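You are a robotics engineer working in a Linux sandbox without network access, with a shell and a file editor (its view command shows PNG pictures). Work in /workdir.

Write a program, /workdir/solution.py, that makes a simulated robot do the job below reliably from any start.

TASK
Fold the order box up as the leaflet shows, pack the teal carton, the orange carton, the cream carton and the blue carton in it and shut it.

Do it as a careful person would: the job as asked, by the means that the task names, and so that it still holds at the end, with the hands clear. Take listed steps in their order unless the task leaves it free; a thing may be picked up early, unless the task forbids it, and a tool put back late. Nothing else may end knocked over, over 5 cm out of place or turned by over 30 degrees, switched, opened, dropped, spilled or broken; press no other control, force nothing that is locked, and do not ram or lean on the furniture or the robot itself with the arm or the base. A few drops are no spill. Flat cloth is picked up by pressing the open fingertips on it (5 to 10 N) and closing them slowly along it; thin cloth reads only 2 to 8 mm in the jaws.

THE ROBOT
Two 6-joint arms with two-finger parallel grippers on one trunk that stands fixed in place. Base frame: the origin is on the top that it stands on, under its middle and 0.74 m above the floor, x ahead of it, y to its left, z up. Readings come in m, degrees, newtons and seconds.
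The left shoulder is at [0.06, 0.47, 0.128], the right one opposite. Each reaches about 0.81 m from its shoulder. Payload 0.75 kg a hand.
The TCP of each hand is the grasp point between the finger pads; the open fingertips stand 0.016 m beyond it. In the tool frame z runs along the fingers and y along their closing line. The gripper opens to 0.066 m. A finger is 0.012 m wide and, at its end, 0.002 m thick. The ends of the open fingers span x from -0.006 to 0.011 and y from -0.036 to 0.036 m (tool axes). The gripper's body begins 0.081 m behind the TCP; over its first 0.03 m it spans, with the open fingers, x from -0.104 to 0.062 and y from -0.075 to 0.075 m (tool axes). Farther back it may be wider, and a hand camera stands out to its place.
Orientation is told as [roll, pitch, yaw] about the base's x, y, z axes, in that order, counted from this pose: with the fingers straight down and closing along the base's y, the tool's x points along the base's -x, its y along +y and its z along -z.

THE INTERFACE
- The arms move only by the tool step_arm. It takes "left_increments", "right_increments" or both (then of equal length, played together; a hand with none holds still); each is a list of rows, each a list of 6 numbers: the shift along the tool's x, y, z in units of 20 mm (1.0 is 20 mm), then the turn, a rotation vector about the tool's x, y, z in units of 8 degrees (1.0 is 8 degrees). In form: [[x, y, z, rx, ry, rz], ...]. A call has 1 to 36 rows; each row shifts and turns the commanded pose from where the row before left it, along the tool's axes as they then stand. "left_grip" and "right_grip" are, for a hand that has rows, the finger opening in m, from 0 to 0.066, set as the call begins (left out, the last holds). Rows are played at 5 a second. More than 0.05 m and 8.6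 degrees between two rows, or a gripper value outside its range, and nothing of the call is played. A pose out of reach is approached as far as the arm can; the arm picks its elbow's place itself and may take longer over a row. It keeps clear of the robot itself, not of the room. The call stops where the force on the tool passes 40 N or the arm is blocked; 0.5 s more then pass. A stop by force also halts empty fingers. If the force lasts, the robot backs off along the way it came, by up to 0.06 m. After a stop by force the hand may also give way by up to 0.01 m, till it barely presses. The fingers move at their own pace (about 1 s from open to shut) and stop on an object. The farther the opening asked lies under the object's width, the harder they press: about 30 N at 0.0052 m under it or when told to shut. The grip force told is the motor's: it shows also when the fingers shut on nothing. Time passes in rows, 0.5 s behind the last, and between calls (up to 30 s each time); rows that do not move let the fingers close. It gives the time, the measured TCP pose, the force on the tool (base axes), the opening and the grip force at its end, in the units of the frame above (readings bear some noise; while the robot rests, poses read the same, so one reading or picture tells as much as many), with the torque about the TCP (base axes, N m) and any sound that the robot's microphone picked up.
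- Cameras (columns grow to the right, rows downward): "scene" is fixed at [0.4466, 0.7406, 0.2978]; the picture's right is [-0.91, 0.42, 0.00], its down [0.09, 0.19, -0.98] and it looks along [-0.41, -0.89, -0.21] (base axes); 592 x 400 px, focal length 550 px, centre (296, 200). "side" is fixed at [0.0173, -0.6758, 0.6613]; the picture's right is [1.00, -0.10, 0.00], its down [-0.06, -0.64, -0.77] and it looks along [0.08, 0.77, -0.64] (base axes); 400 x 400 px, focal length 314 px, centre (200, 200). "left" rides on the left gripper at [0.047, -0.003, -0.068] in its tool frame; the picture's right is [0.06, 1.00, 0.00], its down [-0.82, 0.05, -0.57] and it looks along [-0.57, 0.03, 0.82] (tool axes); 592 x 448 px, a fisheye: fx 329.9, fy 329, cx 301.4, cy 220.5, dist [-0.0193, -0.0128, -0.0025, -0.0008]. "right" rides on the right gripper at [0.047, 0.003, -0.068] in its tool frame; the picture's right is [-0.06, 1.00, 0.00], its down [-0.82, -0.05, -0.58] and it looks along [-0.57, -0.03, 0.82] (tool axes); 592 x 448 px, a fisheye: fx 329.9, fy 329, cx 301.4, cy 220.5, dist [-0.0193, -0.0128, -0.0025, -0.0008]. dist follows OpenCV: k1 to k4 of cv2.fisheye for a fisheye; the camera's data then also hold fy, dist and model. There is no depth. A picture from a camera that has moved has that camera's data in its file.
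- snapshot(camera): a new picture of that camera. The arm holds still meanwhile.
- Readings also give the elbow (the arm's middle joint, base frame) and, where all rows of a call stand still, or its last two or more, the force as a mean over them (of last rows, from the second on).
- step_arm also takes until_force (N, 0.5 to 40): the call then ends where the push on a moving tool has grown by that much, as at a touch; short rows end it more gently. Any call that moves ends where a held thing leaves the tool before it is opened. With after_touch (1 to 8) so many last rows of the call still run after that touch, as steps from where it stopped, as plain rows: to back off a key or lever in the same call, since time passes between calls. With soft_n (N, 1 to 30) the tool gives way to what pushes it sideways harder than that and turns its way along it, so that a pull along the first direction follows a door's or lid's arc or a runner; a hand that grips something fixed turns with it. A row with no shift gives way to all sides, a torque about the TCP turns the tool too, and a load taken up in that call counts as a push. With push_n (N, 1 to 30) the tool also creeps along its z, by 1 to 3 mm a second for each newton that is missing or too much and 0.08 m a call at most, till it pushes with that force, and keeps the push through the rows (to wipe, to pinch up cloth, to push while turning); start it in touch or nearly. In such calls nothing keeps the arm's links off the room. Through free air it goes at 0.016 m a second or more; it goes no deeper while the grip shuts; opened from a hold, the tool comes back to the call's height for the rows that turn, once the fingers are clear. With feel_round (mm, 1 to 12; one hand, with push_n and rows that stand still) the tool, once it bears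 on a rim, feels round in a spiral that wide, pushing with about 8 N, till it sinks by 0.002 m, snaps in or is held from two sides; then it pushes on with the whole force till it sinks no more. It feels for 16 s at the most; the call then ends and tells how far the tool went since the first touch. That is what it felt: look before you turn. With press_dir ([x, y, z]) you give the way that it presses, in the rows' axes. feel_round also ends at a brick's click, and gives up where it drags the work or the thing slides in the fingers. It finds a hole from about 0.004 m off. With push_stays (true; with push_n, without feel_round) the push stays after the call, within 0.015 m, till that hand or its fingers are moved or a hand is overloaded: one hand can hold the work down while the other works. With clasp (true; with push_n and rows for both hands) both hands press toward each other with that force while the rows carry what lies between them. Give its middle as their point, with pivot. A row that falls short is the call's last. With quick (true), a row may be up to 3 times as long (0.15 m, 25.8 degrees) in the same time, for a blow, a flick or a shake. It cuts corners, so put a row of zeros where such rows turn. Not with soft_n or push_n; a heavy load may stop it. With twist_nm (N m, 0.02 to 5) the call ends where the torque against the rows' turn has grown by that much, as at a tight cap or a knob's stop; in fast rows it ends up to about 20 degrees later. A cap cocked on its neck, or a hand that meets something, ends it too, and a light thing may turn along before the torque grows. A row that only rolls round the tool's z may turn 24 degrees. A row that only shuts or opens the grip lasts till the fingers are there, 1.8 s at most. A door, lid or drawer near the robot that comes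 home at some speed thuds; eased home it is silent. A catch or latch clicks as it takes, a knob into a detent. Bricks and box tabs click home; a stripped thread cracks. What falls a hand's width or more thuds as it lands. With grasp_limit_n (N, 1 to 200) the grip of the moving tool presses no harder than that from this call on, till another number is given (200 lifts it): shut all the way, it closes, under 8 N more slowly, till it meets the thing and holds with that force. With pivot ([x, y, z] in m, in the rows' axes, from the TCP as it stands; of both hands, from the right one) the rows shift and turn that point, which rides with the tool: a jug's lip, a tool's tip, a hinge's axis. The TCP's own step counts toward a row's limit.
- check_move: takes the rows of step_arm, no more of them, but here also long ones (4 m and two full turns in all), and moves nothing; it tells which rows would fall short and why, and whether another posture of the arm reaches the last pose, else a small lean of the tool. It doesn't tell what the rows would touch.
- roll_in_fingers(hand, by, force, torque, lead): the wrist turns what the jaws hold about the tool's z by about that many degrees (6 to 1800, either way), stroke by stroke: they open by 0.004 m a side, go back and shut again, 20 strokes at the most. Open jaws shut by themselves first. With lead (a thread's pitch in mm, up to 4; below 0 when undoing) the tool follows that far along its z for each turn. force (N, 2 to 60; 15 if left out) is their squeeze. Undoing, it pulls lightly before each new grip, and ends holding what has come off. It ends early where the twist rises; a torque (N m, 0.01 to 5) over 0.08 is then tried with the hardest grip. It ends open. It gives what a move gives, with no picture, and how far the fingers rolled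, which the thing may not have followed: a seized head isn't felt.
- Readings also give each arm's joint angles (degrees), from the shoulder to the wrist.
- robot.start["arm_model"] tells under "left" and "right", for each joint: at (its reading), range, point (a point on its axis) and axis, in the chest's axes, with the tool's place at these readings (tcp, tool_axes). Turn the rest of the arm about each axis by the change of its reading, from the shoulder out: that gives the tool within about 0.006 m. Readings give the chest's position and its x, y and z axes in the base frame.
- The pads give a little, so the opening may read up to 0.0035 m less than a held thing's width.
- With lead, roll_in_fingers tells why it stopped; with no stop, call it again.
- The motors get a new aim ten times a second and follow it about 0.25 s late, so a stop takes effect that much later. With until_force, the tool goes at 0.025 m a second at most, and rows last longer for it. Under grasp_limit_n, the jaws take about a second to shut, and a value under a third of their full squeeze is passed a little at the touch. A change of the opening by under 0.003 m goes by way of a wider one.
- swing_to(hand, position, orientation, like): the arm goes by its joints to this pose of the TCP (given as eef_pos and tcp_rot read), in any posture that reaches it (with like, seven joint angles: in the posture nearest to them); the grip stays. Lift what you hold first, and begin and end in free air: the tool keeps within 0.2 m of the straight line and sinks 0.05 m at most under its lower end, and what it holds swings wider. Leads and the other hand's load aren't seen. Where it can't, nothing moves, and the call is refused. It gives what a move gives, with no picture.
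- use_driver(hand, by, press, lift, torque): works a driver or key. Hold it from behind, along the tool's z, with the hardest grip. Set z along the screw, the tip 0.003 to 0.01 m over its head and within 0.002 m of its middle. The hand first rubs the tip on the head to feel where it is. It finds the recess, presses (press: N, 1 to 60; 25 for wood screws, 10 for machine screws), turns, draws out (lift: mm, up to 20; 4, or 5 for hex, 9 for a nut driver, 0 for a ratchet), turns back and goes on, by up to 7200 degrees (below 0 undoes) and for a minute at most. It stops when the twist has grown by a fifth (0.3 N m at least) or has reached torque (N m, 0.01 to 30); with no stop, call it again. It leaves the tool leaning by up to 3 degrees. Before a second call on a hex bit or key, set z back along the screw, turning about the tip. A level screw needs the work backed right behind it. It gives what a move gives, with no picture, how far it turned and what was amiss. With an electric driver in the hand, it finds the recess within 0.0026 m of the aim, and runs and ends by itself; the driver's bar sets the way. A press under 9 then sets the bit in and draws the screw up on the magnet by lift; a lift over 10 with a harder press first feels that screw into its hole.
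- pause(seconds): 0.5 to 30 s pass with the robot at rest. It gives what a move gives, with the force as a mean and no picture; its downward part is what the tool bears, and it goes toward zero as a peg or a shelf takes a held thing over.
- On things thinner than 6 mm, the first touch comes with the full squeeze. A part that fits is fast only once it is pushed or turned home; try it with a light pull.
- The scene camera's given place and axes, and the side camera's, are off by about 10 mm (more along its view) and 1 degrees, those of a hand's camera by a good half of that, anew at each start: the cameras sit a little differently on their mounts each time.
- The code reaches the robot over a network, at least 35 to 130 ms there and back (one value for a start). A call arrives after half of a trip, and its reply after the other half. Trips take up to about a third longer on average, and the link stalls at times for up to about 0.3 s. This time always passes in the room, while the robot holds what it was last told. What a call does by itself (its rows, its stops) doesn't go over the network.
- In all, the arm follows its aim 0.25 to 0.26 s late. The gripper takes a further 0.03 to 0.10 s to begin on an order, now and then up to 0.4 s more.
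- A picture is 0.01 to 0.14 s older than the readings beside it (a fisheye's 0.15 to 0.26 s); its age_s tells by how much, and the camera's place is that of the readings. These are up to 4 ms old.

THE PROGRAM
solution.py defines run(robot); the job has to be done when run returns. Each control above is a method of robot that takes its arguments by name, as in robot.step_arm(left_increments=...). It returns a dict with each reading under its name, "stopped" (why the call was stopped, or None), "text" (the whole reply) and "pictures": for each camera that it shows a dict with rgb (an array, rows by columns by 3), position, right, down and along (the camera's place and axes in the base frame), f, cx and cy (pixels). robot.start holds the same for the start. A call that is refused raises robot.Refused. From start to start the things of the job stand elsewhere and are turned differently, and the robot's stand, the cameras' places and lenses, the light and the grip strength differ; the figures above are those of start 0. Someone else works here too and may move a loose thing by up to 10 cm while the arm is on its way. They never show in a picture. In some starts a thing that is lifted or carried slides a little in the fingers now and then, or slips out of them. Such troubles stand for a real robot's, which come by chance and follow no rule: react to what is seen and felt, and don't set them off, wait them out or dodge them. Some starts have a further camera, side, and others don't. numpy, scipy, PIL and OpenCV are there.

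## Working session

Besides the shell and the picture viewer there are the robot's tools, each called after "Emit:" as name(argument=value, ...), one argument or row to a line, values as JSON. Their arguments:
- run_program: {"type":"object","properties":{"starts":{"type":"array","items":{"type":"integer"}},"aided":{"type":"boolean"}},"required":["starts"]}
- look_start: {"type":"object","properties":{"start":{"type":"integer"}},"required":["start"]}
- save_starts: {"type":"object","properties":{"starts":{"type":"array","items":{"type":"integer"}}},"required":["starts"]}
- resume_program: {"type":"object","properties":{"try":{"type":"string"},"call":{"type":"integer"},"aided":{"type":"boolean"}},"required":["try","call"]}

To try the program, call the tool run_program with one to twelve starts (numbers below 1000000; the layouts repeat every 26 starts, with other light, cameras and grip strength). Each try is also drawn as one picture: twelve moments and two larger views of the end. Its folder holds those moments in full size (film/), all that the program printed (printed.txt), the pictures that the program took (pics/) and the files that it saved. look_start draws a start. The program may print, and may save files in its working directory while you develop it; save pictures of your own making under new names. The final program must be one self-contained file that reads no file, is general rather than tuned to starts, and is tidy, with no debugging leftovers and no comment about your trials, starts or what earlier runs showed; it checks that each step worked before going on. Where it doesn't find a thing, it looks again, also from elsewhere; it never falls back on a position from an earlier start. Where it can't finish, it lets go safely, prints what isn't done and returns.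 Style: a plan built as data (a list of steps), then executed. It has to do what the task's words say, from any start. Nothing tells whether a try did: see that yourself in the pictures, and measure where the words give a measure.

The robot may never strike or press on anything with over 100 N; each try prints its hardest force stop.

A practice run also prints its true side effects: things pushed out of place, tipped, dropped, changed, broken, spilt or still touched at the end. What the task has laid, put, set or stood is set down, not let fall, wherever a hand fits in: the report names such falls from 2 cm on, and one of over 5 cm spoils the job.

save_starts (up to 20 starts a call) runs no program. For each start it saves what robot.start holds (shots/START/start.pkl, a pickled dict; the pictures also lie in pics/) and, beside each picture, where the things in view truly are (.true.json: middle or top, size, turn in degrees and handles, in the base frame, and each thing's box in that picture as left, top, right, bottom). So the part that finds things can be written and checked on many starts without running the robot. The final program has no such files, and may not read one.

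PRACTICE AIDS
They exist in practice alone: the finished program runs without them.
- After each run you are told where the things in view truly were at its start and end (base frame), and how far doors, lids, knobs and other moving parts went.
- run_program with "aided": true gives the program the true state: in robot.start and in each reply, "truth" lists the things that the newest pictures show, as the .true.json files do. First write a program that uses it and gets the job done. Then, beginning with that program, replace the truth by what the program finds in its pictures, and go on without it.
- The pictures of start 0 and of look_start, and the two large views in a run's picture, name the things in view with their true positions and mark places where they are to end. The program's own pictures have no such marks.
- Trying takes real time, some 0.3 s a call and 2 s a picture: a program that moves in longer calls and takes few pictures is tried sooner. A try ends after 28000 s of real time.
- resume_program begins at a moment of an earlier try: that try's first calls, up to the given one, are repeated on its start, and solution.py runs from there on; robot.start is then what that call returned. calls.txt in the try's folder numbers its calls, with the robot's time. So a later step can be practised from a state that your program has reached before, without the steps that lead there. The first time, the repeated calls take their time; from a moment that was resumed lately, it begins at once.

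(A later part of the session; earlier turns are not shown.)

Emit:
run_program(
  starts=[0,1,2,3,4,6,7,18],
  aided=true,
)

```text
start 0: the program ran to its end; ended at 1191 s after 739 calls; force stops 2, the hardest at 41 N; side effects: none; picture: runs/056_start0/film.png
truly, at the start (base frame, m): order box middle [0.152, -0.13, 0.002], turned 92.0 degrees; teal carton middle [0.178, 0.16, 0.014], turned 96.0 degrees; order box inside top [0.15, -0.13, 0.003], turned 92.0 degrees; orange carton middle [0.174, 0.24, 0.013], turned 90.0 degrees; cream carton middle [0.085, 0.155, 0.013], turned 90.0 degrees; blue carton middle [0.081, 0.235, 0.014], turned 96.0 degrees; order box right front ear middle [0.245, -0.005, 0.002], turned to -0.0 degrees (shut 90.0, open 0.0); order box inner wall middle [0.302, -0.124, 0.002], turned to -0.0 degrees (shut 90.0, open 0.0); order box wall top middle [0.275, -0.125, 0.002], turned to -0.0 degrees (shut 90.0, open 0.0); order box front wall middle [0.248, -0.126, 0.002], turned to -0.0 degrees (shut 90.0, open 0.0); order box right side middle [0.147, -0.009, 0.002], turned to 0.0 degrees (shut 90.0, open 0.0); order box left front ear middle [0.254, -0.246, 0.002], turned to -0.0 degrees (shut 90.0, open 0.0); picking tray middle [0.128, 0.198, 0.006], turned 93.0 degrees; order box right back ear middle [0.052, -0.013, 0.002], turned to 0.0 degrees (shut 90.0, open 0.0); order box left side middle [0.157, -0.25, 0.002], turned to 0.0 degrees (shut 90.0, open 0.0); order box back wall middle [0.056, -0.134, 0.002], turned to -0.0 degrees (shut 90.0, open 0.0)
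truly, at the end (base frame, m): order box middle [0.208, -0.103, 0.002], turned -178.0 degrees; teal carton middle [0.246, -0.083, 0.013], turned 91.0 degrees; orange carton middle [0.171, -0.088, 0.012], turned 92.0 degrees; cream carton middle [0.175, -0.144, 0.012], turned -88.0 degrees; blue carton middle [0.244, -0.139, 0.013], turned 91.0 degrees; order box lid middle [0.211, -0.192, 0.104], turned to 51.0 degrees (shut 90.0, open 0.0); order box lid flap middle [0.21, -0.165, 0.183], turned to 31.9 degrees (shut 90.0, open 0.0); order box left lid wing middle [0.302, -0.17, 0.103], turned to 90.7 degrees (shut 90.0, open 0.0); order box right lid wing middle [0.119, -0.176, 0.103], turned to 91.4 degrees (shut 90.0, open 0.0); order box back wall middle [0.211, -0.19, 0.02], turned to 50.3 degrees (shut 90.0, open 0.0); order box left back ear middle [0.281, -0.17, 0.026], turned to 86.5 degrees (shut 90.0, open 0.0); order box right back ear middle [0.14, -0.175, 0.026], turned to 86.2 degrees (shut 90.0, open 0.0); picking tray middle [0.128, 0.198, 0.006], turned 93.0 degrees; order box left side middle [0.305, -0.099, 0.026], turned to 88.1 degrees (shut 90.0, open 0.0); order box right side middle [0.111, -0.106, 0.026], turned to 88.9 degrees (shut 90.0, open 0.0); order box inner wall middle [0.206, -0.044, 0.031], turned to 97.5 degrees (shut 90.0, open 0.0)
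truly, parts that move: order box right front ear turns from 90 (shut) to 0 (open) degrees: -0 at the start, -49.8 to 154.2 on the way, 89.5 at the end; order box inner wall turns from 90 (shut) to 0 (open) degrees: -0 at the start, -0 to 130.1 on the way, 97.5 at the end; order box wall top turns from 90 (shut) to 0 (open) degrees: -0 at the start, -6.1 to 85.4 on the way, 61.7 at the end; order box front wall turns from 90 (shut) to 0 (open) degrees: -0 at the start, -0.2 to 90.6 on the way, 88.2 at the end; order box right side turns from 90 (shut) to 0 (open) degrees: 0 at the start, 0 to 152.1 on the way, 88.9 at the end; order box left front ear turns from 90 (shut) to 0 (open) degrees: -0 at the start, -47 to 159.5 on the way, 89.4 at the end; order box right back ear turns from 90 (shut) to 0 (open) degrees: 0 at the start, -49.8 to 153.1 on the way, 86.2 at the end; order box left side turns from 90 (shut) to 0 (open) degrees: 0 at the start, 0 to 151.3 on the way, 88.1 at the end
94
  !! 633 ['stopped in row 10 (right hand): the force on the tool passed its limit at 41 N (the readings are from after the stop); the commanded pose is now the measured one']
shut the lid: a move was cut short: stopped in row 10 (right hand): the force on the tool passed its limit at 41 N (the readings are from after the stop); the commanded pose is now the measured one
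## 639 t=1065 cpu=123 shut the lid box [0.233, -0.056, 0.002] -163.0 t0 rfe=90? iw=103 wt=76 fw=90 rs=89? lfe=90 rbe=93 ls=89? bw=60 lbe=87? llw=92 l=62 lf=39 rlw=94
   shift [236. -55.] -163 -> [ 220. -100.] -160 2
   use room 19 l c6 [-70 -68  25] z[ 0.7  0.  -0.7] x[-0.7  0.  -0.7] q5 87
   shift [242. -76.] -161 -> [ 220. -100.] -160 1
   use room 17 l c4 [-70 -68  25] z[ 0.5  0.  -0.9] x[ 0.9 -0.   0.5] q5 82
   shift [231. -94.] -160 -> [ 220. -100.] -160 1
   use room 16 l c4 [-70 -68  25] z[ 0.5  0.  -0.9] x[ 0.9 -0.   0.5] q5 82
   shift [231. -94.] -160 -> [ 220. -100.] -160 1
   use room 16 l c4 [-70 -68  25] z[ 0.5  0.  -0.9] x[ 0.9 -0.   0.5] q5 82
   shift [230. -94.] -159 -> [ 220. -100.] -160 1
   use room 19 l c6 [-70 -69  25] z[ 0.7  0.  -0.7] x[-0.7  0.  -0.7] q5 85
   shift [232. -95.] -158 -> [ 220. -100.] -160 1
   use room 19 l c6 [-70 -69  25] z[ 0.7  0.  -0.7] x[ 0.7 -0.   0.7] q5 84
shut the lid: the box is not where it was
## 701 t=1140 cpu=124 shut the lid box [0.233, -0.093, 0.002] -176.0 t0 rfe=90? iw=98 wt=62 fw=88? rs=89? lfe=89 rbe=88? ls=88 bw=76 lbe=88 llw=91 l=58 lf=32 rlw=91
   shift [236. -92.] -176 -> [ 200. -100.] -180 2
   use room 4 r c4 [-70 -69  25] z[ 0.5  0.  -0.9] x[ 0.9 -0.   0.5] q5 94
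   shift [ 211. -103.] -178 -> [ 200. -100.] -180 1
   use room 20 r c3 [-97  35  28] z[ 0.  -0.5 -0.9] x[ 0.   0.9 -0.5] q5 36
shut the lid: the right arm finds no free way
## 722 t=1169 cpu=129 shut the lid box [0.208, -0.103, 0.002] -178.0 t0 rfe=90 iw=98 wt=62 fw=88 rs=89? lfe=89 rbe=88? ls=88 bw=50? lbe=86 llw=91 l=51 lf=32 rlw=91?
   shift [ 211. -103.] -178 -> [ 220. -100.] -160 2
   use room 20 r c3 [-97  35  28] z[ 0.  -0.5 -0.9] x[ 0.   0.9 -0.5] q5 39
shut the lid: the right arm finds no free way
## 729 t=1176 cpu=130 shut the lid box [0.208, -0.103, 0.002] -178.0 t0 rfe=90 iw=98 wt=62 fw=88 rs=89? lfe=89 rbe=88? ls=88 bw=50? lbe=86 llw=91 l=51 lf=32 rlw=91?
STATE 729
GAVE UP it does not work
## 739 t=1191 cpu=130 END box [0.208, -0.103, 0.002] -178.0 t0 rfe=90? iw=98? wt=62? fw=88? rs=89 lfe=89? rbe=86 ls=88 bw=50 lbe=86 llw=91 l=51 lf=32 rlw=91

start 1: the program ran to its end; ended at 1088 s after 706 calls; force stops 4, the hardest at 46 N; side effects: none; picture: runs/056_start1/film.png
truly, at the start (base frame, m): order box middle [0.17, -0.095, 0.002], turned 110.0 degrees; teal carton middle [0.181, 0.156, 0.014], turned 94.0 degrees; order box inside top [0.169, -0.096, 0.003], turned 110.0 degrees; orange carton middle [0.18, 0.236, 0.013], turned 88.0 degrees; cream carton middle [0.088, 0.155, 0.013], turned 88.0 degrees; blue carton middle [0.087, 0.235, 0.014], turned 94.0 degrees; order box left front ear middle [0.303, -0.174, 0.002], turned to -0.0 degrees (shut 90.0, open 0.0); order box left side middle [0.212, -0.208, 0.002], turned to 0.0 degrees (shut 90.0, open 0.0); picking tray middle [0.133, 0.196, 0.006], turned 91.0 degrees; order box left back ear middle [0.122, -0.241, 0.002], turned to 0.0 degrees (shut 90.0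, open 0.0)
truly, at the end (base frame, m): order box middle [0.228, -0.102, 0.002], turned -176.0 degrees; teal carton middle [0.265, -0.084, 0.013], turned 94.0 degrees; order box inside top [0.228, -0.103, 0.003], turned -176.0 degrees; orange carton middle [0.193, -0.091, 0.012], turned 94.0 degrees; cream carton middle [0.199, -0.146, 0.012], turned -86.0 degrees; blue carton middle [0.27, -0.14, 0.013], turned 94.0 degrees; order box lid middle [0.233, -0.185, 0.103], turned to 54.0 degrees (shut 90.0, open 0.0); order box lid flap middle [0.232, -0.158, 0.185], turned to 11.5 degrees (shut 90.0, open 0.0); order box left lid wing middle [0.324, -0.161, 0.101], turned to 91.4 degrees (shut 90.0, open 0.0); order box right lid wing middle [0.141, -0.173, 0.101], turned to 90.6 degrees (shut 90.0, open 0.0); order box back wall middle [0.234, -0.188, 0.02], turned to 51.7 degrees (shut 90.0, open 0.0); order box left back ear middle [0.302, -0.166, 0.026], turned to 87.5 degrees (shut 90.0, open 0.0); order box right back ear middle [0.163, -0.175, 0.026], turned to 87.5 degrees (shut 90.0, open 0.0); picking tray middle [0.133, 0.196, 0.006], turned 91.0 degrees; order box left side middle [0.325, -0.095, 0.026], turned to 89.3 degrees (shut 90.0, open 0.0); order box right side middle [0.132, -0.108, 0.026], turned to 89.9 degrees (shut 90.0, open 0.0)
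truly, parts that move: order box left front ear turns from 90 (shut) to 0 (open) degrees: -0 at the start, -38.4 to 155.9 on the way, 89.4 at the end; order box left side turns from 90 (shut) to 0 (open) degrees: 0 at the start, 0 to 149.1 on the way, 89.3 at the end; order box left back ear turns from 90 (shut) to 0 (open) degrees: 0 at the start, -38.3 to 155.4 on the way, 87.5 at the end; order box back wall turns from 90 (shut) to 0 (open) degrees: -0 at the start, -1.3 to 90.6 on the way, 51.7 at the end; order box left lid wing turns from 90 (shut) to 0 (open) degrees: 0 at the start, 0 to 157.4 on the way, 91.4 at the end; order box front wall turns from 90 (shut) to 0 (open) degrees: -0 at the start, -0.1 to 90.7 on the way, 87.5 at the end; order box right front ear turns from 90 (shut) to 0 (open) degrees: -0 at the start, -61.9 to 157.3 on the way, 90 at the end; order box wall top turns from 90 (shut) to 0 (open) degrees: -0 at the start, -0 to 84.9 on the way, 57.4 at the end
the lid: the box is not where it was
## 638 t=986 cpu=114 shut the lid box [0.181, -0.123, 0.002] -166.0 t0 lfe=89 ls=89 lbe=86? bw=52? llw=87 fw=87 rfe=89 wt=58 l=39 rs=89 iw=93 rlw=88? rbe=89?
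   shift [ 183. -120.] -165 -> [ 220. -120.] -170 2
   use room 20 r c1 [-97   0  28] z[ 0.   0.3 -1. ] x[-0.   1.   0.3] q5 79
   use room 20 r c0 [  0 230  71] z[ 0.  -0.8 -0.6] x[-0.   0.6 -0.8] q5 37 || l c5 [  0 -78  35] z[ 0.5  0.6 -0.6] x[-0.8  0.4 -0.4] q5 48
660 push l at[ -1 -77  35] e[-1.5  0.8 -0.1] F[ 1 -7  4] w0.0 g25.6 | r at[  2  78 146] e[ 1.6  1.8 -2.4] F[ 6  3 -2] w0.0 g25.9 box [0.215, -0.123, 0.002] -170.0 t0 lfe=89 ls=88 lbe=84? bw=36? llw=87 fw=87 rfe=89 wt=57 l=60 rs=89? iw=94 rlw=88 rbe=85?
  !! 661 ['stopped in row 8 (right hand): the force on the tool passed its limit at 46 N (the readings are from after the stop); the commanded pose is now the measured one']
shut the lid: a move was cut short: stopped in row 8 (right hand): the force on the tool passed its limit at 46 N (the readings are from after the stop); the commanded pose is now the measured one
## 667 t=1029 cpu=115 shut the lid box [0.227, -0.115, 0.002] -162.0 t0 lfe=90 ls=90? lbe=84? bw=51 llw=91 fw=88 rfe=90 wt=58 l=68 rs=89? iw=98 rlw=91 rbe=85?
   shift [ 229. -111.] -161 -> [ 220. -100.] -180 2
   use room 17 r c3 [-97 -35  28] z[ 0.   0.3 -1. ] x[-0.   1.   0.3] q5 87
   use room 20 r c2 [  0 229  73] z[ 0.3 -0.7 -0.6] x[ 0.9  0.3 -0. ] q5 43 || l c3 [  0 -77  35] z[ 0.3  0.7 -0.7] x[ 1.  -0.2  0.2] q5 42
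690 push l at[ -1 -76  35] e[-1.2  1.4  0.2] F[ 4 -5  2] w0.0 g25.5 | r at[  0  78 147] e[ 0.4  2.1 -1.1] F[ 6  5 -2] w0.0 g26.1 box [0.22, -0.107, 0.002] -180.0 t0 lfe=89 ls=89 lbe=87? bw=51? llw=91 fw=87 rfe=90 wt=58 l=54 rs=90? iw=96 lf=12 rlw=91 rbe=87?
  !! 691 ['stopped in row 9 (right hand): the force on the tool passed its limit at 46 N (the readings are from after the stop); the commanded pose is now the measured one']
shut the lid: a move was cut short: stopped in row 9 (right hand): the force on the tool passed its limit at 46 N (the readings are from after the stop); the commanded pose is now the measured one
## 697 t=1074 cpu=121 shut the lid box [0.228, -0.102, 0.002] -176.0 t0 lfe=89 ls=89? lbe=89 bw=57 llw=91 fw=88 rfe=90? wt=57 l=64 rs=90? iw=98 lf=12 rlw=91 rbe=87?
STATE 697
GAVE UP it does not work
## 706 t=1088 cpu=121 END box [0.228, -0.102, 0.002] -176.0 t0 lfe=89? ls=89 lbe=88 bw=52 llw=91 fw=88? rfe=90? wt=57? l=54 rs=90 iw=98? lf=12 rlw=91 rbe=88

start 2: the program ran to its end; ended at 1026 s after 657 calls; force stops 1, the hardest at 40 N; side effects: none; picture: runs/056_start2/film.png
truly, at the start (base frame, m): order box middle [0.154, 0.023, 0.002], turned -84.0 degrees; teal carton middle [0.082, -0.196, 0.014], turned -92.0 degrees; order box inside top [0.156, 0.023, 0.003], turned -84.0 degrees; orange carton middle [0.075, -0.276, 0.013], turned -98.0 degrees; cream carton middle [0.175, -0.204, 0.013], turned -98.0 degrees; blue carton middle [0.168, -0.284, 0.014], turned -92.0 degrees; order box left lid wing middle [0.33, 0.153, 0.002], turned to 0.0 degrees (shut 90.0, open 0.0); picking tray middle [0.126, -0.24, 0.006], turned -95.0 degrees; order box left back ear middle [0.236, 0.153, 0.002], turned to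 0.0 degrees (shut 90.0, open 0.0); order box right lid wing middle [0.355, -0.066, 0.002], turned to 0.0 degrees (shut 90.0, open 0.0); order box right back ear middle [0.262, -0.087, 0.002], turned to 0.0 degrees (shut 90.0, open 0.0)
truly, at the end (base frame, m): order box middle [0.361, -0.126, 0.002], turned -7.0 degrees; teal carton middle [0.321, -0.152, 0.013], turned -96.0 degrees; order box inside top [0.361, -0.124, 0.003], turned -7.0 degrees; orange carton middle [0.394, -0.157, 0.012], turned -99.0 degrees; cream carton middle [0.404, -0.1, 0.012], turned 82.0 degrees; blue carton middle [0.326, -0.095, 0.013], turned -94.0 degrees; order box wall top middle [0.352, -0.194, 0.05], turned to 76.1 degrees (shut 90.0, open 0.0); order box left front ear middle [0.285, -0.186, 0.026], turned to 89.6 degrees (shut 90.0, open 0.0); order box front wall middle [0.352, -0.197, 0.026], turned to 89.6 degrees (shut 90.0, open 0.0); order box inner wall middle [0.353, -0.19, 0.028], turned to 102.8 degrees (shut 90.0, open 0.0); picking tray middle [0.126, -0.24, 0.006], turned -95.0 degrees; order box right front ear middle [0.419, -0.202, 0.025], turned to 89.6 degrees (shut 90.0, open 0.0); order box left side middle [0.264, -0.114, 0.026], turned to 89.1 degrees (shut 90.0, open 0.0); order box lid flap middle [0.368, -0.067, 0.176], turned to 62.4 degrees (shut 90.0, open 0.0); order box left lid wing middle [0.277, -0.044, 0.104], turned to 86.3 degrees (shut 90.0, open 0.0); order box right side middle [0.456, -0.137, 0.026], turned to 90.3 degrees (shut 90.0, open 0.0)
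truly, parts that move: order box left lid wing turns from 90 (shut) to 0 (open) degrees: 0 at the start, 0 to 161.2 on the way, 86.3 at the end; order box left back ear turns from 90 (shut) to 0 (open) degrees: 0 at the start, -62.1 to 156.4 on the way, 88.1 at the end; order box right lid wing turns from 90 (shut) to 0 (open) degrees: 0 at the start, 0 to 165.8 on the way, 97.8 at the end; order box right back ear turns from 90 (shut) to 0 (open) degrees: 0 at the start, -42.6 to 156.6 on the way, 88.1 at the end; order box left side turns from 90 (shut) to 0 (open) degrees: 0 at the start, 0 to 155.7 on the way, 89.1 at the end; order box right side turns from 90 (shut) to 0 (open) degrees: 0 at the start, 0 to 150.2 on the way, 90.3 at the end; order box right front ear turns from 90 (shut) to 0 (open) degrees: -0 at the start, -42.6 to 153.5 on the way, 89.6 at the end; order box left front ear turns from 90 (shut) to 0 (open) degrees: -0 at the start, -62.1 to 159.5 on the way, 89.6 at the end
 fw=90 wt=76 iw=103
632 tuck l at[11 23 69] e[10.6  0.3 26.9] F[-1  6 21] w0.3 g0.7 | r at[  0 -95  65] e[-0.2  0.4 -0.2] F[-7 -7  1] w0.0 g15.8 box [0.364, -0.097, 0.001] -8.0 t0 llw=86 lbe=107 rlw=98? rbe=88? ls=89? rs=90? rfe=90 lfe=90 bw=64 l=62 lf=51 fw=90 wt=76 iw=103
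633 tuck l at[11 23 67] e[11.5  0.1 25.3] F[ 0  5 20] w0.2 g0.4 | r at[ -2 -70  61] e[-2.4  5.4  0.8] F[ 6  9 -2] w0.0 g15.9 box [0.364, -0.097, 0.001] -8.0 t0 llw=86? lbe=107 rlw=98? rbe=103 ls=89? rs=90? rfe=90 lfe=90 bw=64 l=61 lf=51 fw=90 wt=76 iw=103
634 tuck l at[12 23 66] e[11.9  0.6 24.1] F[ 0  5 19] w0.0 g0.1 | r at[ -3 -55  60] e[-2.7  4.5  1.2] F[ 6  7 -2] w0.0 g15.7 box [0.364, -0.098, 0.001] -8.0 t0 llw=86 lbe=107 rlw=98? rbe=104 ls=89? rs=90? rfe=90? lfe=90 bw=64 l=61 lf=51 fw=90 wt=76 iw=103
635 tuck 69 l at[11 24 48] e[11.2  3.6 10.3] F[1 4 8] w0.0 g0.1 | r at[ -2 -55  61] e[-2.3  4.8  2. ] F[ 6  6 -2] w0.0 g15.5 box [0.362, -0.116, 0.001] -8.0 t0 llw=86 lbe=100 rlw=98? rbe=95 ls=89 rs=90? rfe=90? lfe=90? bw=55 l=66 lf=56 fw=90 wt=76 iw=103
636 tuck 74 l at[-1 25 26] e[-0.5  5.8 -8.1] F[-4  6  1] w0.0 g0.0 | r at[ -3 -55  60] e[-2.5  4.6  1.7] F[ 6  7 -1] w0.0 g16.5 box [0.361, -0.126, 0.002] -7.0 t0 llw=86 lbe=88 rlw=98? rbe=88 ls=89 rs=90? rfe=90? lfe=90? bw=47 l=68 lf=63 fw=90 wt=76 iw=103
637 tuck 79 l at[-2 25 19] e[ -2.4   7.1 -10. ] F[-6  8  1] w0.0 g0.0 | r at[ -2 -59  60] e[-1.9  6.4  1.6] F[ 7  7 -2] w0.0 g15.6 box [0.361, -0.126, 0.002] -7.0 t0 llw=86 lbe=88 rlw=98? rbe=88 ls=89 rs=90? rfe=90? lfe=90? bw=50 l=66 lf=64 fw=90 wt=76 iw=103
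638 out l at[-2 22 21] e[-1.9  4.8 -7.7] F[-1  2 -5] w0.0 g0.0 | r at[  1 -98  62] e[ 0.5  1.  -0.3] F[ 8  6 -3] w0.0 g15.7 box [0.361, -0.126, 0.002] -7.0 t0 llw=86 lbe=88 rlw=98? rbe=88 ls=89? rs=90? rfe=90 lfe=90 bw=51 l=51 lf=64? fw=90 wt=76 iw=103
## 643 t=1006 cpu=168 shut the lid box [0.361, -0.126, 0.002] -7.0 t0 llw=86 lbe=88? rlw=98? rbe=88? ls=89 rs=90 rfe=90 lfe=90 bw=51? l=49 lf=62 fw=90 wt=76 iw=103
   shift [ 364. -127.] -7 -> [340. -80.] -20 2
   use room 20 r c6 [-70 -68  25] z[ 0.7  0.  -0.7] x[-0.7  0.  -0.7] q5 51
shut the lid: the right arm finds no free way
## 650 t=1015 cpu=170 shut the lid box [0.361, -0.126, 0.002] -7.0 t0 llw=86? lbe=88? rlw=98 rbe=88? ls=89 rs=90 rfe=90 lfe=90 bw=51? l=49 lf=62 fw=90 wt=76 iw=103
STATE 650
GAVE UP it does not work
## 657 t=1025 cpu=170 END box [0.361, -0.126, 0.002] -7.0 t0 llw=86 lbe=88? rlw=98? rbe=88? ls=89 rs=90 rfe=90 lfe=90 bw=51? l=49? lf=62 fw=90 wt=76 iw=103

start 3: the program ran to its end; ended at 935 s after 607 calls; force stops 0; side effects: none; picture: runs/056_start3/film.png
truly, at the start (base frame, m): order box middle [0.163, 0.032, 0.002], turned -84.0 degrees; teal carton middle [0.08, -0.21, 0.014], turned -87.0 degrees; order box inside top [0.165, 0.032, 0.003], turned -84.0 degrees; orange carton middle [0.079, -0.29, 0.013], turned -93.0 degrees; cream carton middle [0.173, -0.21, 0.013], turned -93.0 degrees; blue carton middle [0.172, -0.29, 0.014], turned -87.0 degrees; picking tray middle [0.127, -0.25, 0.006], turned -90.0 degrees; order box left lid wing middle [0.34, 0.161, 0.002], turned to 0.0 degrees (shut 90.0, open 0.0); order box right back ear middle [0.27, -0.078, 0.002], turned to 0.0 degrees (shut 90.0, open 0.0); order box left back ear middle [0.246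, 0.161, 0.002], turned to 0.0 degrees (shut 90.0, open 0.0); order box right lid wing middle [0.363, -0.059, 0.002], turned to 0.0 degrees (shut 90.0, open 0.0); order box right side middle [0.175, -0.088, 0.002], turned to 0.0 degrees (shut 90.0, open 0.0)
truly, at the end (base frame, m): order box middle [0.342, -0.084, 0.002], turned 18.0 degrees; teal carton middle [0.313, -0.117, 0.013], turned -72.0 degrees; order box inside top [0.342, -0.082, 0.003], turned 18.0 degrees; orange carton middle [0.384, -0.091, 0.012], turned -72.0 degrees; cream carton middle [0.366, -0.036, 0.012], turned 108.0 degrees; blue carton middle [0.296, -0.062, 0.013], turned 109.0 degrees; picking tray middle [0.127, -0.25, 0.006], turned -90.0 degrees; order box left front ear middle [0.299, -0.17, 0.026], turned to 89.6 degrees (shut 90.0, open 0.0); order box wall top middle [0.364, -0.149, 0.05], turned to 81.2 degrees (shut 90.0, open 0.0); order box front wall middle [0.365, -0.152, 0.026], turned to 89.5 degrees (shut 90.0, open 0.0); order box inner wall middle [0.363, -0.146, 0.027], turned to 97.8 degrees (shut 90.0, open 0.0); order box lid flap middle [0.361, -0.141, 0.03], turned to 87.1 degrees (shut 90.0, open 0.0); order box left side middle [0.25, -0.114, 0.026], turned to 89.2 degrees (shut 90.0, open 0.0); order box left lid wing middle [0.255, -0.108, 0.032], turned to 93.8 degrees (shut 90.0, open 0.0); order box right front ear middle [0.428, -0.128, 0.026], turned to 89.6 degrees (shut 90.0, open 0.0); order box lid middle [0.34, -0.077, 0.05], turned to 92.5 degrees (shut 90.0, open 0.0)
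truly, parts that move: order box left lid wing turns from 90 (shut) to 0 (open) degrees: 0 at the start, 0 to 161.3 on the way, 93.8 at the end; order box right back ear turns from 90 (shut) to 0 (open) degrees: 0 at the start, -40.2 to 159.5 on the way, 89.4 at the end; order box left back ear turns from 90 (shut) to 0 (open) degrees: 0 at the start, -59.5 to 157.3 on the way, 89.4 at the end; order box right lid wing turns from 90 (shut) to 0 (open) degrees: 0 at the start, 0 to 153.6 on the way, 89.3 at the end; order box right side turns from 90 (shut) to 0 (open) degrees: 0 at the start, 0 to 149.6 on the way, 89.2 at the end; order box left side turns from 90 (shut) to 0 (open) degrees: 0 at the start, 0 to 154.9 on the way, 89.2 at the end; order box left front ear turns from 90 (shut) to 0 (open) degrees: -0 at the start, -59.6 to 159.8 on the way, 89.6 at the end; order box right front ear turns from 90 (shut) to 0 (open) degrees: -0 at the start, -40.2 to 153.7 on the way, 89.6 at the end
rs=89? ls=89? lfe=90 rfe=90 bw=90 l=62 lf=60 fw=90 wt=81 iw=98
584 tuck l at[ 1 25 76] e[ 1.4  1.9 -2.3] F[-1  9  6] w0.0 g25.0 | r at[  1 -76  59] e[ 0.6 -2.7 -0.9] F[ 8  0 -2] w0.0 g26.0 box [0.341, -0.08, 0.002] 19.0 t0 llw=95? rbe=90 lbe=88? rlw=90 rs=89? ls=89? lfe=90 rfe=90 bw=90 l=62 lf=78 fw=90 wt=81 iw=98
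585 tuck l at[ 1 25 77] e[ 1.2  2.  -1.2] F[-1 11  6] w0.0 g24.9 | r at[  1 -60  54] e[ 0.6 -3.5 -3. ] F[ 1 -2  0] w0.0 g25.8 box [0.341, -0.08, 0.002] 19.0 t0 llw=95? rbe=90 lbe=88? rlw=90 rs=89? ls=89? lfe=90 rfe=90 bw=90 l=60 lf=96 fw=90 wt=81 iw=98
586 tuck 69 l at[ 2 23 77] e[1.6 2.6 2.8] F[-2 16 11] w0.0 g24.9 | r at[  0 -60  54] e[ 0.1 -3.3 -3.4] F[ 1 -3  0] w0.0 g25.6 box [0.342, -0.082, 0.002] 18.0 t0 llw=95? rbe=90 lbe=88? rlw=90 rs=89? ls=89? lfe=90 rfe=90 bw=91 l=60 lf=98 fw=90 wt=81 iw=98
587 tuck 74 l at[ 1 20 77] e[1.4 1.5 7.3] F[-1 16 14] w0.0 g25.1 | r at[  0 -61  53] e[-0.1 -4.1 -4.6] F[ 2 -3 -2] w0.0 g25.8 box [0.343, -0.084, 0.002] 18.0 t0 llw=95? rbe=90 lbe=88? rlw=90 rs=89? ls=89? lfe=90 rfe=90 bw=91 l=61 lf=101 fw=90 wt=81 iw=98
588 tuck 79 l at[ 2 18 70] e[1.7 0.1 5.1] F[-1 11 11] w0.0 g24.9 | r at[ -2 -63  53] e[-1.8  0.1 -4.6] F[ 9  0 -8] w0.0 g26.0 box [0.343, -0.085, 0.002] 18.0 t0 llw=95? rbe=90 lbe=88? rlw=90 rs=89? ls=89? lfe=90 rfe=90 bw=90 l=68 lf=106 fw=90 wt=81 iw=98
589 out l at[ 2 19 60] e[ 2.2  1.6 -4.3] F[ 2 -3 -2] w0.0 g25.1 | r at[ -1 -96  62] e[-0.8  0.2  0.9] F[10  3 -2] w0.0 g25.6 box [0.343, -0.084, 0.002] 18.0 t0 llw=95? rbe=89 lbe=88? rlw=90 rs=89? ls=89? lfe=90 rfe=90 bw=86 l=84 lf=92 fw=89 wt=81 iw=98
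590 push 7.5 l at[ 1 19 57] e[ 1.5  1.2 -3.9] F[0 1 5] w0.0 g25.1 box [0.343, -0.084, 0.002] 18.0 t0 llw=95? rbe=89 lbe=88? rlw=90 rs=89? ls=89? lfe=90 rfe=90 bw=87 l=86 lf=91 fw=90 wt=81 iw=98
591 push 4.8 l at[ 1 18 56] e[ 1.5  1.1 -1.8] F[ 2 -3  7] w0.0 g24.7 box [0.343, -0.084, 0.002] 18.0 t0 llw=95? rbe=89 lbe=88? rlw=90 rs=89? ls=89? lfe=90 rfe=90 bw=87 l=87 lf=91 fw=90 wt=81 iw=98
592 push 4.0 l at[ 1 19 52] e[ 1.2  1.2 -2.9] F[ 2 -2  6] w0.0 g25.1 box [0.343, -0.084, 0.002] 18.0 t0 llw=95? rbe=89 lbe=88? rlw=89 rs=89? ls=89? lfe=90 rfe=90 bw=87 l=91 lf=88 fw=90 wt=81 iw=98
## 597 t=921 cpu=177 shut the lid box [0.342, -0.084, 0.002] 18.0 t0 llw=95? rbe=89 lbe=89 rlw=89? rs=89? ls=89? lfe=90 rfe=90 bw=87 l=92 lf=87 fw=90 wt=81 iw=98
STATE 597
## 606 t=934 cpu=177 END box [0.342, -0.084, 0.002] 18.0 t0 llw=94 rbe=89? lbe=89? rlw=89? rs=89? ls=89 lfe=90 rfe=90 bw=87? l=92 lf=87 fw=90 wt=81 iw=98

start 4: the program ran to its end; ended at 736 s after 448 calls; force stops 2, the hardest at 47 N; side effects: none; picture: runs/056_start4/film.png
truly, at the start (base frame, m): order box middle [0.14, -0.13, 0.002], turned 87.0 degrees; teal carton middle [0.179, 0.179, 0.014], turned 95.0 degrees; order box inside top [0.138, -0.129, 0.003], turned 87.0 degrees; orange carton middle [0.176, 0.258, 0.013], turned 89.0 degrees; cream carton middle [0.086, 0.175, 0.013], turned 89.0 degrees; blue carton middle [0.083, 0.255, 0.014], turned 95.0 degrees; order box left front ear middle [0.231, -0.255, 0.002], turned to -0.0 degrees (shut 90.0, open 0.0); order box left side middle [0.133, -0.25, 0.002], turned to 0.0 degrees (shut 90.0, open 0.0); order box inner wall middle [0.29, -0.138, 0.002], turned to 0.0 degrees (shut 90.0, open 0.0); order box wall top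 middle [0.263, -0.136, 0.002], turned to -0.0 degrees (shut 90.0, open 0.0); order box front wall middle [0.236, -0.135, 0.002], turned to -0.0 degrees (shut 90.0, open 0.0); picking tray middle [0.13, 0.217, 0.006], turned 92.0 degrees
truly, at the end (base frame, m): order box middle [0.182, -0.141, 0.002], turned 78.0 degrees; teal carton middle [0.179, 0.179, 0.014], turned 95.0 degrees; order box inside top [0.18, -0.141, 0.003], turned 78.0 degrees; orange carton middle [0.176, 0.258, 0.013], turned 89.0 degrees; cream carton middle [0.086, 0.175, 0.013], turned 89.0 degrees; blue carton middle [0.083, 0.255, 0.014], turned 95.0 degrees; order box left front ear middle [0.234, -0.222, 0.027], turned to 89.3 degrees (shut 90.0, open 0.0); order box left side middle [0.161, -0.236, 0.026], turned to 87.9 degrees (shut 90.0, open 0.0); order box inner wall middle [0.281, -0.162, 0.066], turned to 53.4 degrees (shut 90.0, open 0.0); order box wall top middle [0.284, -0.163, 0.041], turned to 0.7 degrees (shut 90.0, open 0.0); order box front wall middle [0.267, -0.159, 0.02], turned to 49.5 degrees (shut 90.0, open 0.0); picking tray middle [0.13, 0.217, 0.006], turned 92.0 degrees; order box left back ear middle [0.097, -0.195, 0.026], turned to 83.1 degrees (shut 90.0, open 0.0); order box right front ear middle [0.264, -0.089, 0.026], turned to 86.9 degrees (shut 90.0, open 0.0); order box back wall middle [0.088, -0.121, 0.003], turned to 3.1 degrees (shut 90.0, open 0.0); order box right side middle [0.202, -0.046, 0.026], turned to 88.6 degrees (shut 90.0, open 0.0)
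truly, parts that move: order box left front ear turns from 90 (shut) to 0 (open) degrees: -0 at the start, -43.2 to 158.9 on the way, 89.3 at the end; order box left side turns from 90 (shut) to 0 (open) degrees: 0 at the start, 0 to 150.3 on the way, 87.9 at the end; order box inner wall turns from 90 (shut) to 0 (open) degrees: 0 at the start, 0 to 119.3 on the way, 53.4 at the end; order box wall top turns from 90 (shut) to 0 (open) degrees: -0 at the start, -6 to 16.1 on the way, 0.7 at the end; order box front wall turns from 90 (shut) to 0 (open) degrees: -0 at the start, -0.2 to 90.5 on the way, 49.5 at the end; order box left back ear turns from 90 (shut) to 0 (open) degrees: 0 at the start, -43.1 to 148.7 on the way, 83.1 at the end; order box back wall turns from 90 (shut) to 0 (open) degrees: -0 at the start, -2.3 to 19.3 on the way, 3.1 at the end; order box right front ear turns from 90 (shut) to 0 (open) degrees: -0 at the start, -47.6 to 154.1 on the way, 86.9 at the end
[-0.3  0.  -1. ] x[-1.  -0.   0.3] q5 56 || l c4 [ 60 -66  54] z[-0.5  0.  -0.9] x[ 0.  1. -0.] q5 53
419 under r at[-30 -78  52] e[0.3 0.8 0.3] F[ 7 -8 -4] w65.8 g0.0 box [0.194, -0.144, 0.001] 80.0 t0 lfe=89 ls=90 iw=69 wt=1 fw=48 lbe=83 bw=4 rfe=87 rs=89 rbe=86
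420 up r at[-29 -52  78] e[ 1.3  3.3 -0.4] F[ 2 -5  1] w66.0 g0.1 box [0.194, -0.144, 0.001] 80.0 t0 lfe=90 ls=90 iw=69 wt=1 fw=90 lbe=83 bw=4 rfe=90 rs=89 rbe=86
421 roll (0.051, 56, 0.057) r at[-30 -55  76] e[-0.2  4.   1.1] F[-7  7  1] w57.2 g0.6 box [0.192, -0.144, 0.001] 79.0 t0 lfe=90 ls=90 iw=69 wt=1 fw=88 lbe=83 bw=4 rfe=90 rs=89 rbe=86
422 roll (0.051, 56, 0.047) r at[-29 -58  74] e[1.4 3.9 3.9] F[-6  6  6] w46.3 g0.2 box [0.192, -0.144, 0.001] 79.0 t0 lfe=89 ls=90 iw=69 wt=1 fw=86 lbe=83 bw=4 rfe=89 rs=89 rbe=86
423 roll (0.045, 40, 0.047) r at[-28 -54  70] e[2.2 3.1 9.6] F[ 4 -8  9] w46.3 g0.0 box [0.192, -0.144, 0.001] 79.0 t0 lfe=89 ls=90 iw=69 wt=1 fw=86 lbe=83 bw=4 rfe=89 rs=89 rbe=86
424 roll (0.036, 24, 0.047) r at[-27 -64  61] e[  3.5 -10.3  15.6] F[  3 -11  17] w47.1 g0.1 box [0.192, -0.144, 0.001] 79.0 t0 lfe=89 ls=90 iw=69 fw=71 lbe=83 bw=4 rfe=88 rs=89 rbe=86
425 roll (0.029, 13, 0.041) r at[-25 -76  50] e[  4.7 -21.1  16.7] F[  5 -14  17] w42.6 g3.3 box [0.192, -0.144, 0.001] 79.0 t0 lfe=89 ls=90 iw=76 wt=2 fw=57 lbe=83 bw=4 rfe=87 rs=89 rbe=86
426 roll (0.025, 6, 0.032) r at[-25 -84  45] e[  5.1 -25.3  17.8] F[  6 -16  17] w33.8 g5.9 box [0.192, -0.144, 0.001] 79.0 t0 lfe=89 ls=90 iw=69 fw=52 lbe=83 bw=4 rfe=87 rs=89 rbe=86
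427 roll (0.02, 2, 0.022) r at[-25 -93  40] e[  5.2 -28.5  19.9] F[  4 -17  18] w24.4 g6.8 box [0.192, -0.144, 0.001] 79.0 t0 lfe=89 ls=90 iw=67 fw=47 lbe=83 bw=4 rfe=87 rs=89 rbe=86
428 roll (0.016, 0, 0.013) r at[-30 -73  18] e[ 0.2 -4.8  1.6] F[ 2 -5  5] w13.5 g2.1 box [0.19, -0.143, 0.001] 78.0 t0 lfe=98 ls=91 iw=47 wt=-2 fw=71 lbe=83 bw=4 rfe=88 rs=89 rbe=86
429 home l at[36 42  5] e[-0.4  1.3 -0.8] F[-4 -1 22] w0.0 g19.6 | r at[-30 -66  17] e[0.3 2.1 1.4] F[ 1 -1 11] w2.6 g24.8 box [0.19, -0.143, 0.001] 78.0 t0 lfe=99 ls=90 iw=22 wt=-4 fw=84 lbe=83 bw=4 rfe=89 rs=89 rbe=86
roll the inner wall into its slots: the inner wall does not come up to the ears
## 437 t=718 cpu=116 roll the inner wall into its slots box [0.182, -0.141, 0.002] 78.0 t1 lfe=89 ls=88 iw=53 fw=56 lbe=83 bw=3 rfe=87 rs=89 rbe=86
STATE 437
GAVE UP it does not work
## 448 t=736 cpu=116 END box [0.182, -0.141, 0.002] 78.0 t0 lfe=89 ls=88 iw=53 fw=50 lbe=83 bw=3 rfe=87 rs=89 rbe=86?

start 6: the program ran to its end; ended at 864 s after 553 calls; force stops 0; side effects: none; picture: runs/056_start6/film.png
truly, at the start (base frame, m): order box middle [0.188, 0.041, 0.002], turned -106.0 degrees; teal carton middle [0.083, -0.164, 0.014], turned -94.0 degrees; order box inside top [0.19, 0.04, 0.003], turned -106.0 degrees; orange carton middle [0.074, -0.243, 0.013], turned -100.0 degrees; cream carton middle [0.175, -0.174, 0.013], turned -100.0 degrees; blue carton middle [0.166, -0.254, 0.014], turned -94.0 degrees; order box left back ear middle [0.313, 0.13, 0.002], turned to 0.0 degrees (shut 90.0, open 0.0); picking tray middle [0.126, -0.209, 0.006], turned -97.0 degrees; order box left side middle [0.222, 0.157, 0.002], turned to 0.0 degrees (shut 90.0, open 0.0); order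 box left lid wing middle [0.401, 0.094, 0.002], turned to 0.0 degrees (shut 90.0, open 0.0); order box right lid wing middle [0.34, -0.117, 0.002], turned to 0.0 degrees (shut 90.0, open 0.0); order box left front ear middle [0.128, 0.184, 0.002], turned to -0.0 degrees (shut 90.0, open 0.0); order box right back ear middle [0.246, -0.101, 0.002], turned to 0.0 degrees (shut 90.0, open 0.0)
truly, at the end (base frame, m): order box middle [0.392, -0.177, 0.002], turned 18.0 degrees; teal carton middle [0.365, -0.21, 0.013], turned -70.0 degrees; order box inside top [0.392, -0.176, 0.003], turned 18.0 degrees; orange carton middle [0.435, -0.186, 0.012], turned 106.0 degrees; cream carton middle [0.419, -0.133, 0.012], turned 106.0 degrees; blue carton middle [0.349, -0.157, 0.013], turned 110.0 degrees; order box left front ear middle [0.349, -0.263, 0.025], turned to 89.6 degrees (shut 90.0, open 0.0); order box wall top middle [0.413, -0.243, 0.05], turned to 76.2 degrees (shut 90.0, open 0.0); order box left side middle [0.301, -0.207, 0.026], turned to 90.2 degrees (shut 90.0, open 0.0); order box left lid wing middle [0.286, -0.142, 0.102], turned to 95.1 degrees (shut 90.0, open 0.0); order box front wall middle [0.414, -0.246, 0.026], turned to 89.6 degrees (shut 90.0, open 0.0); order box inner wall middle [0.412, -0.239, 0.028], turned to 102.7 degrees (shut 90.0, open 0.0); order box lid flap middle [0.373, -0.116, 0.187], turned to -6.6 degrees (shut 90.0, open 0.0); picking tray middle [0.126, -0.213, 0.006], turned -98.0 degrees; order box left back ear middle [0.305, -0.132, 0.025], turned to 87.3 degrees (shut 90.0, open 0.0); order box right front ear middle [0.477, -0.222, 0.026], turned to 89.6 degrees (shut 90.0, open 0.0)
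truly, parts that move: order box left back ear turns from 90 (shut) to 0 (open) degrees: 0 at the start, -47.2 to 152.4 on the way, 87.3 at the end; order box left side turns from 90 (shut) to 0 (open) degrees: 0 at the start, 0 to 151.4 on the way, 90.2 at the end; order box left lid wing turns from 90 (shut) to 0 (open) degrees: 0 at the start, 0 to 161.9 on the way, 95.1 at the end; order box right lid wing turns from 90 (shut) to 0 (open) degrees: 0 at the start, 0 to 156.9 on the way, 87.7 at the end; order box left front ear turns from 90 (shut) to 0 (open) degrees: -0 at the start, -47.2 to 158.1 on the way, 89.6 at the end; order box right back ear turns from 90 (shut) to 0 (open) degrees: 0 at the start, -60.7 to 153.2 on the way, 87 at the end; order box right side turns from 90 (shut) to 0 (open) degrees: 0 at the start, 0 to 155.3 on the way, 89.5 at the end; order box front wall turns from 90 (shut) to 0 (open) degrees: -0 at the start, -0.2 to 90.7 on the way, 89.6 at the end
w=61 rfe=90 l=62 lf=-6?
527 tuck l at[ 4 24 75] e[4.  1.  3.8] F[-1 14  7] w0.0 g19.4 | r at[  1 -96  65] e[ 0.6 -4.   0.9] F[-11  -6  -1] w0.0 g17.9 box [0.386, -0.152, 0.001] 18.0 t0 lbe=96 ls=90? llw=95? rlw=88 lfe=90 rbe=97 rs=90? fw=90 wt=76 iw=103 bw=61 rfe=90 l=62 lf=-6?
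528 tuck l at[ 4 24 72] e[4.  1.6 0.5] F[-2 10  6] w0.0 g19.2 | r at[ -1 -69  59] e[-1.5  4.4  0.1] F[1 0 2] w0.0 g16.9 box [0.386, -0.161, 0.002] 17.0 t0 lbe=87 ls=90? llw=95? rlw=88 lfe=90 rbe=87 rs=90? fw=90 wt=76 iw=103 bw=53 rfe=90 l=65 lf=-6?
529 tuck l at[ 4 25 69] e[ 3.9  1.8 -1.7] F[0 8 5] w0.0 g19.8 | r at[ -3 -50  58] e[-2.8  6.9  1.2] F[2 1 4] w0.0 g17.2 box [0.386, -0.161, 0.002] 17.0 t0 lbe=87 ls=90? llw=95 rlw=88 lfe=90? rbe=87 rs=90? fw=90 wt=76 iw=103 bw=53 rfe=90? l=66 lf=-9
530 tuck 69 l at[ 4 24 66] e[ 4.   3.  -0.3] F[-2 15  9] w0.0 g19.6 | r at[ -2 -51  58] e[-1.8  5.2  1.5] F[ 1 -1  4] w0.0 g17.5 box [0.388, -0.163, 0.001] 18.0 t0 lbe=87 ls=90? llw=95 rlw=88 lfe=90? rbe=87 rs=90? fw=90 wt=76 iw=103 bw=53 rfe=90? l=66 lf=-10
531 tuck 74 l at[ 3 25 48] e[  2.7   6.4 -14.4] F[-2 14  1] w0.0 g19.2 | r at[ -2 -52  58] e[-1.6  4.7  1.5] F[2 1 4] w0.0 g17.0 box [0.392, -0.177, 0.002] 18.0 t0 lbe=87 ls=90? llw=95 rlw=88 lfe=90? rbe=86 rs=90 fw=90 wt=76 iw=103 bw=46 rfe=90? l=62 lf=-10?
532 tuck 79 l at[ 2 24 45] e[  2.4   6.  -12.8] F[-2 16  3] w0.0 g19.6 | r at[ -3 -54  59] e[-3.4  8.7  1.7] F[ 9  1 -2] w0.0 g17.3 box [0.392, -0.177, 0.002] 18.0 t0 lbe=87 ls=90 llw=95 rlw=88 lfe=90? rbe=87 rs=90? fw=90 wt=76 iw=103 bw=50 rfe=90? l=60 lf=-10?
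533 out l at[ 2 22 45] e[  1.9   4.8 -11.2] F[ 0  1 -4] w0.0 g19.4 | r at[  0 -97  61] e[-0.3 -0.  -0.2] F[11  1 -3] w0.0 g17.3 box [0.392, -0.177, 0.002] 18.0 t0 lbe=87 ls=90? llw=95? rlw=88? lfe=90 rbe=87 rs=90 fw=90 wt=76 iw=103 bw=54 rfe=90 l=55 lf=-10?
## 538 t=845 cpu=160 shut the lid box [0.392, -0.177, 0.002] 18.0 t0 lbe=88? ls=90 llw=95? rlw=88 lfe=90 rbe=87? rs=90 fw=90 wt=76 iw=103 bw=54? rfe=90 l=53 lf=-7
   shift [ 394. -180.] 18 -> [ 360. -100.] 20 4
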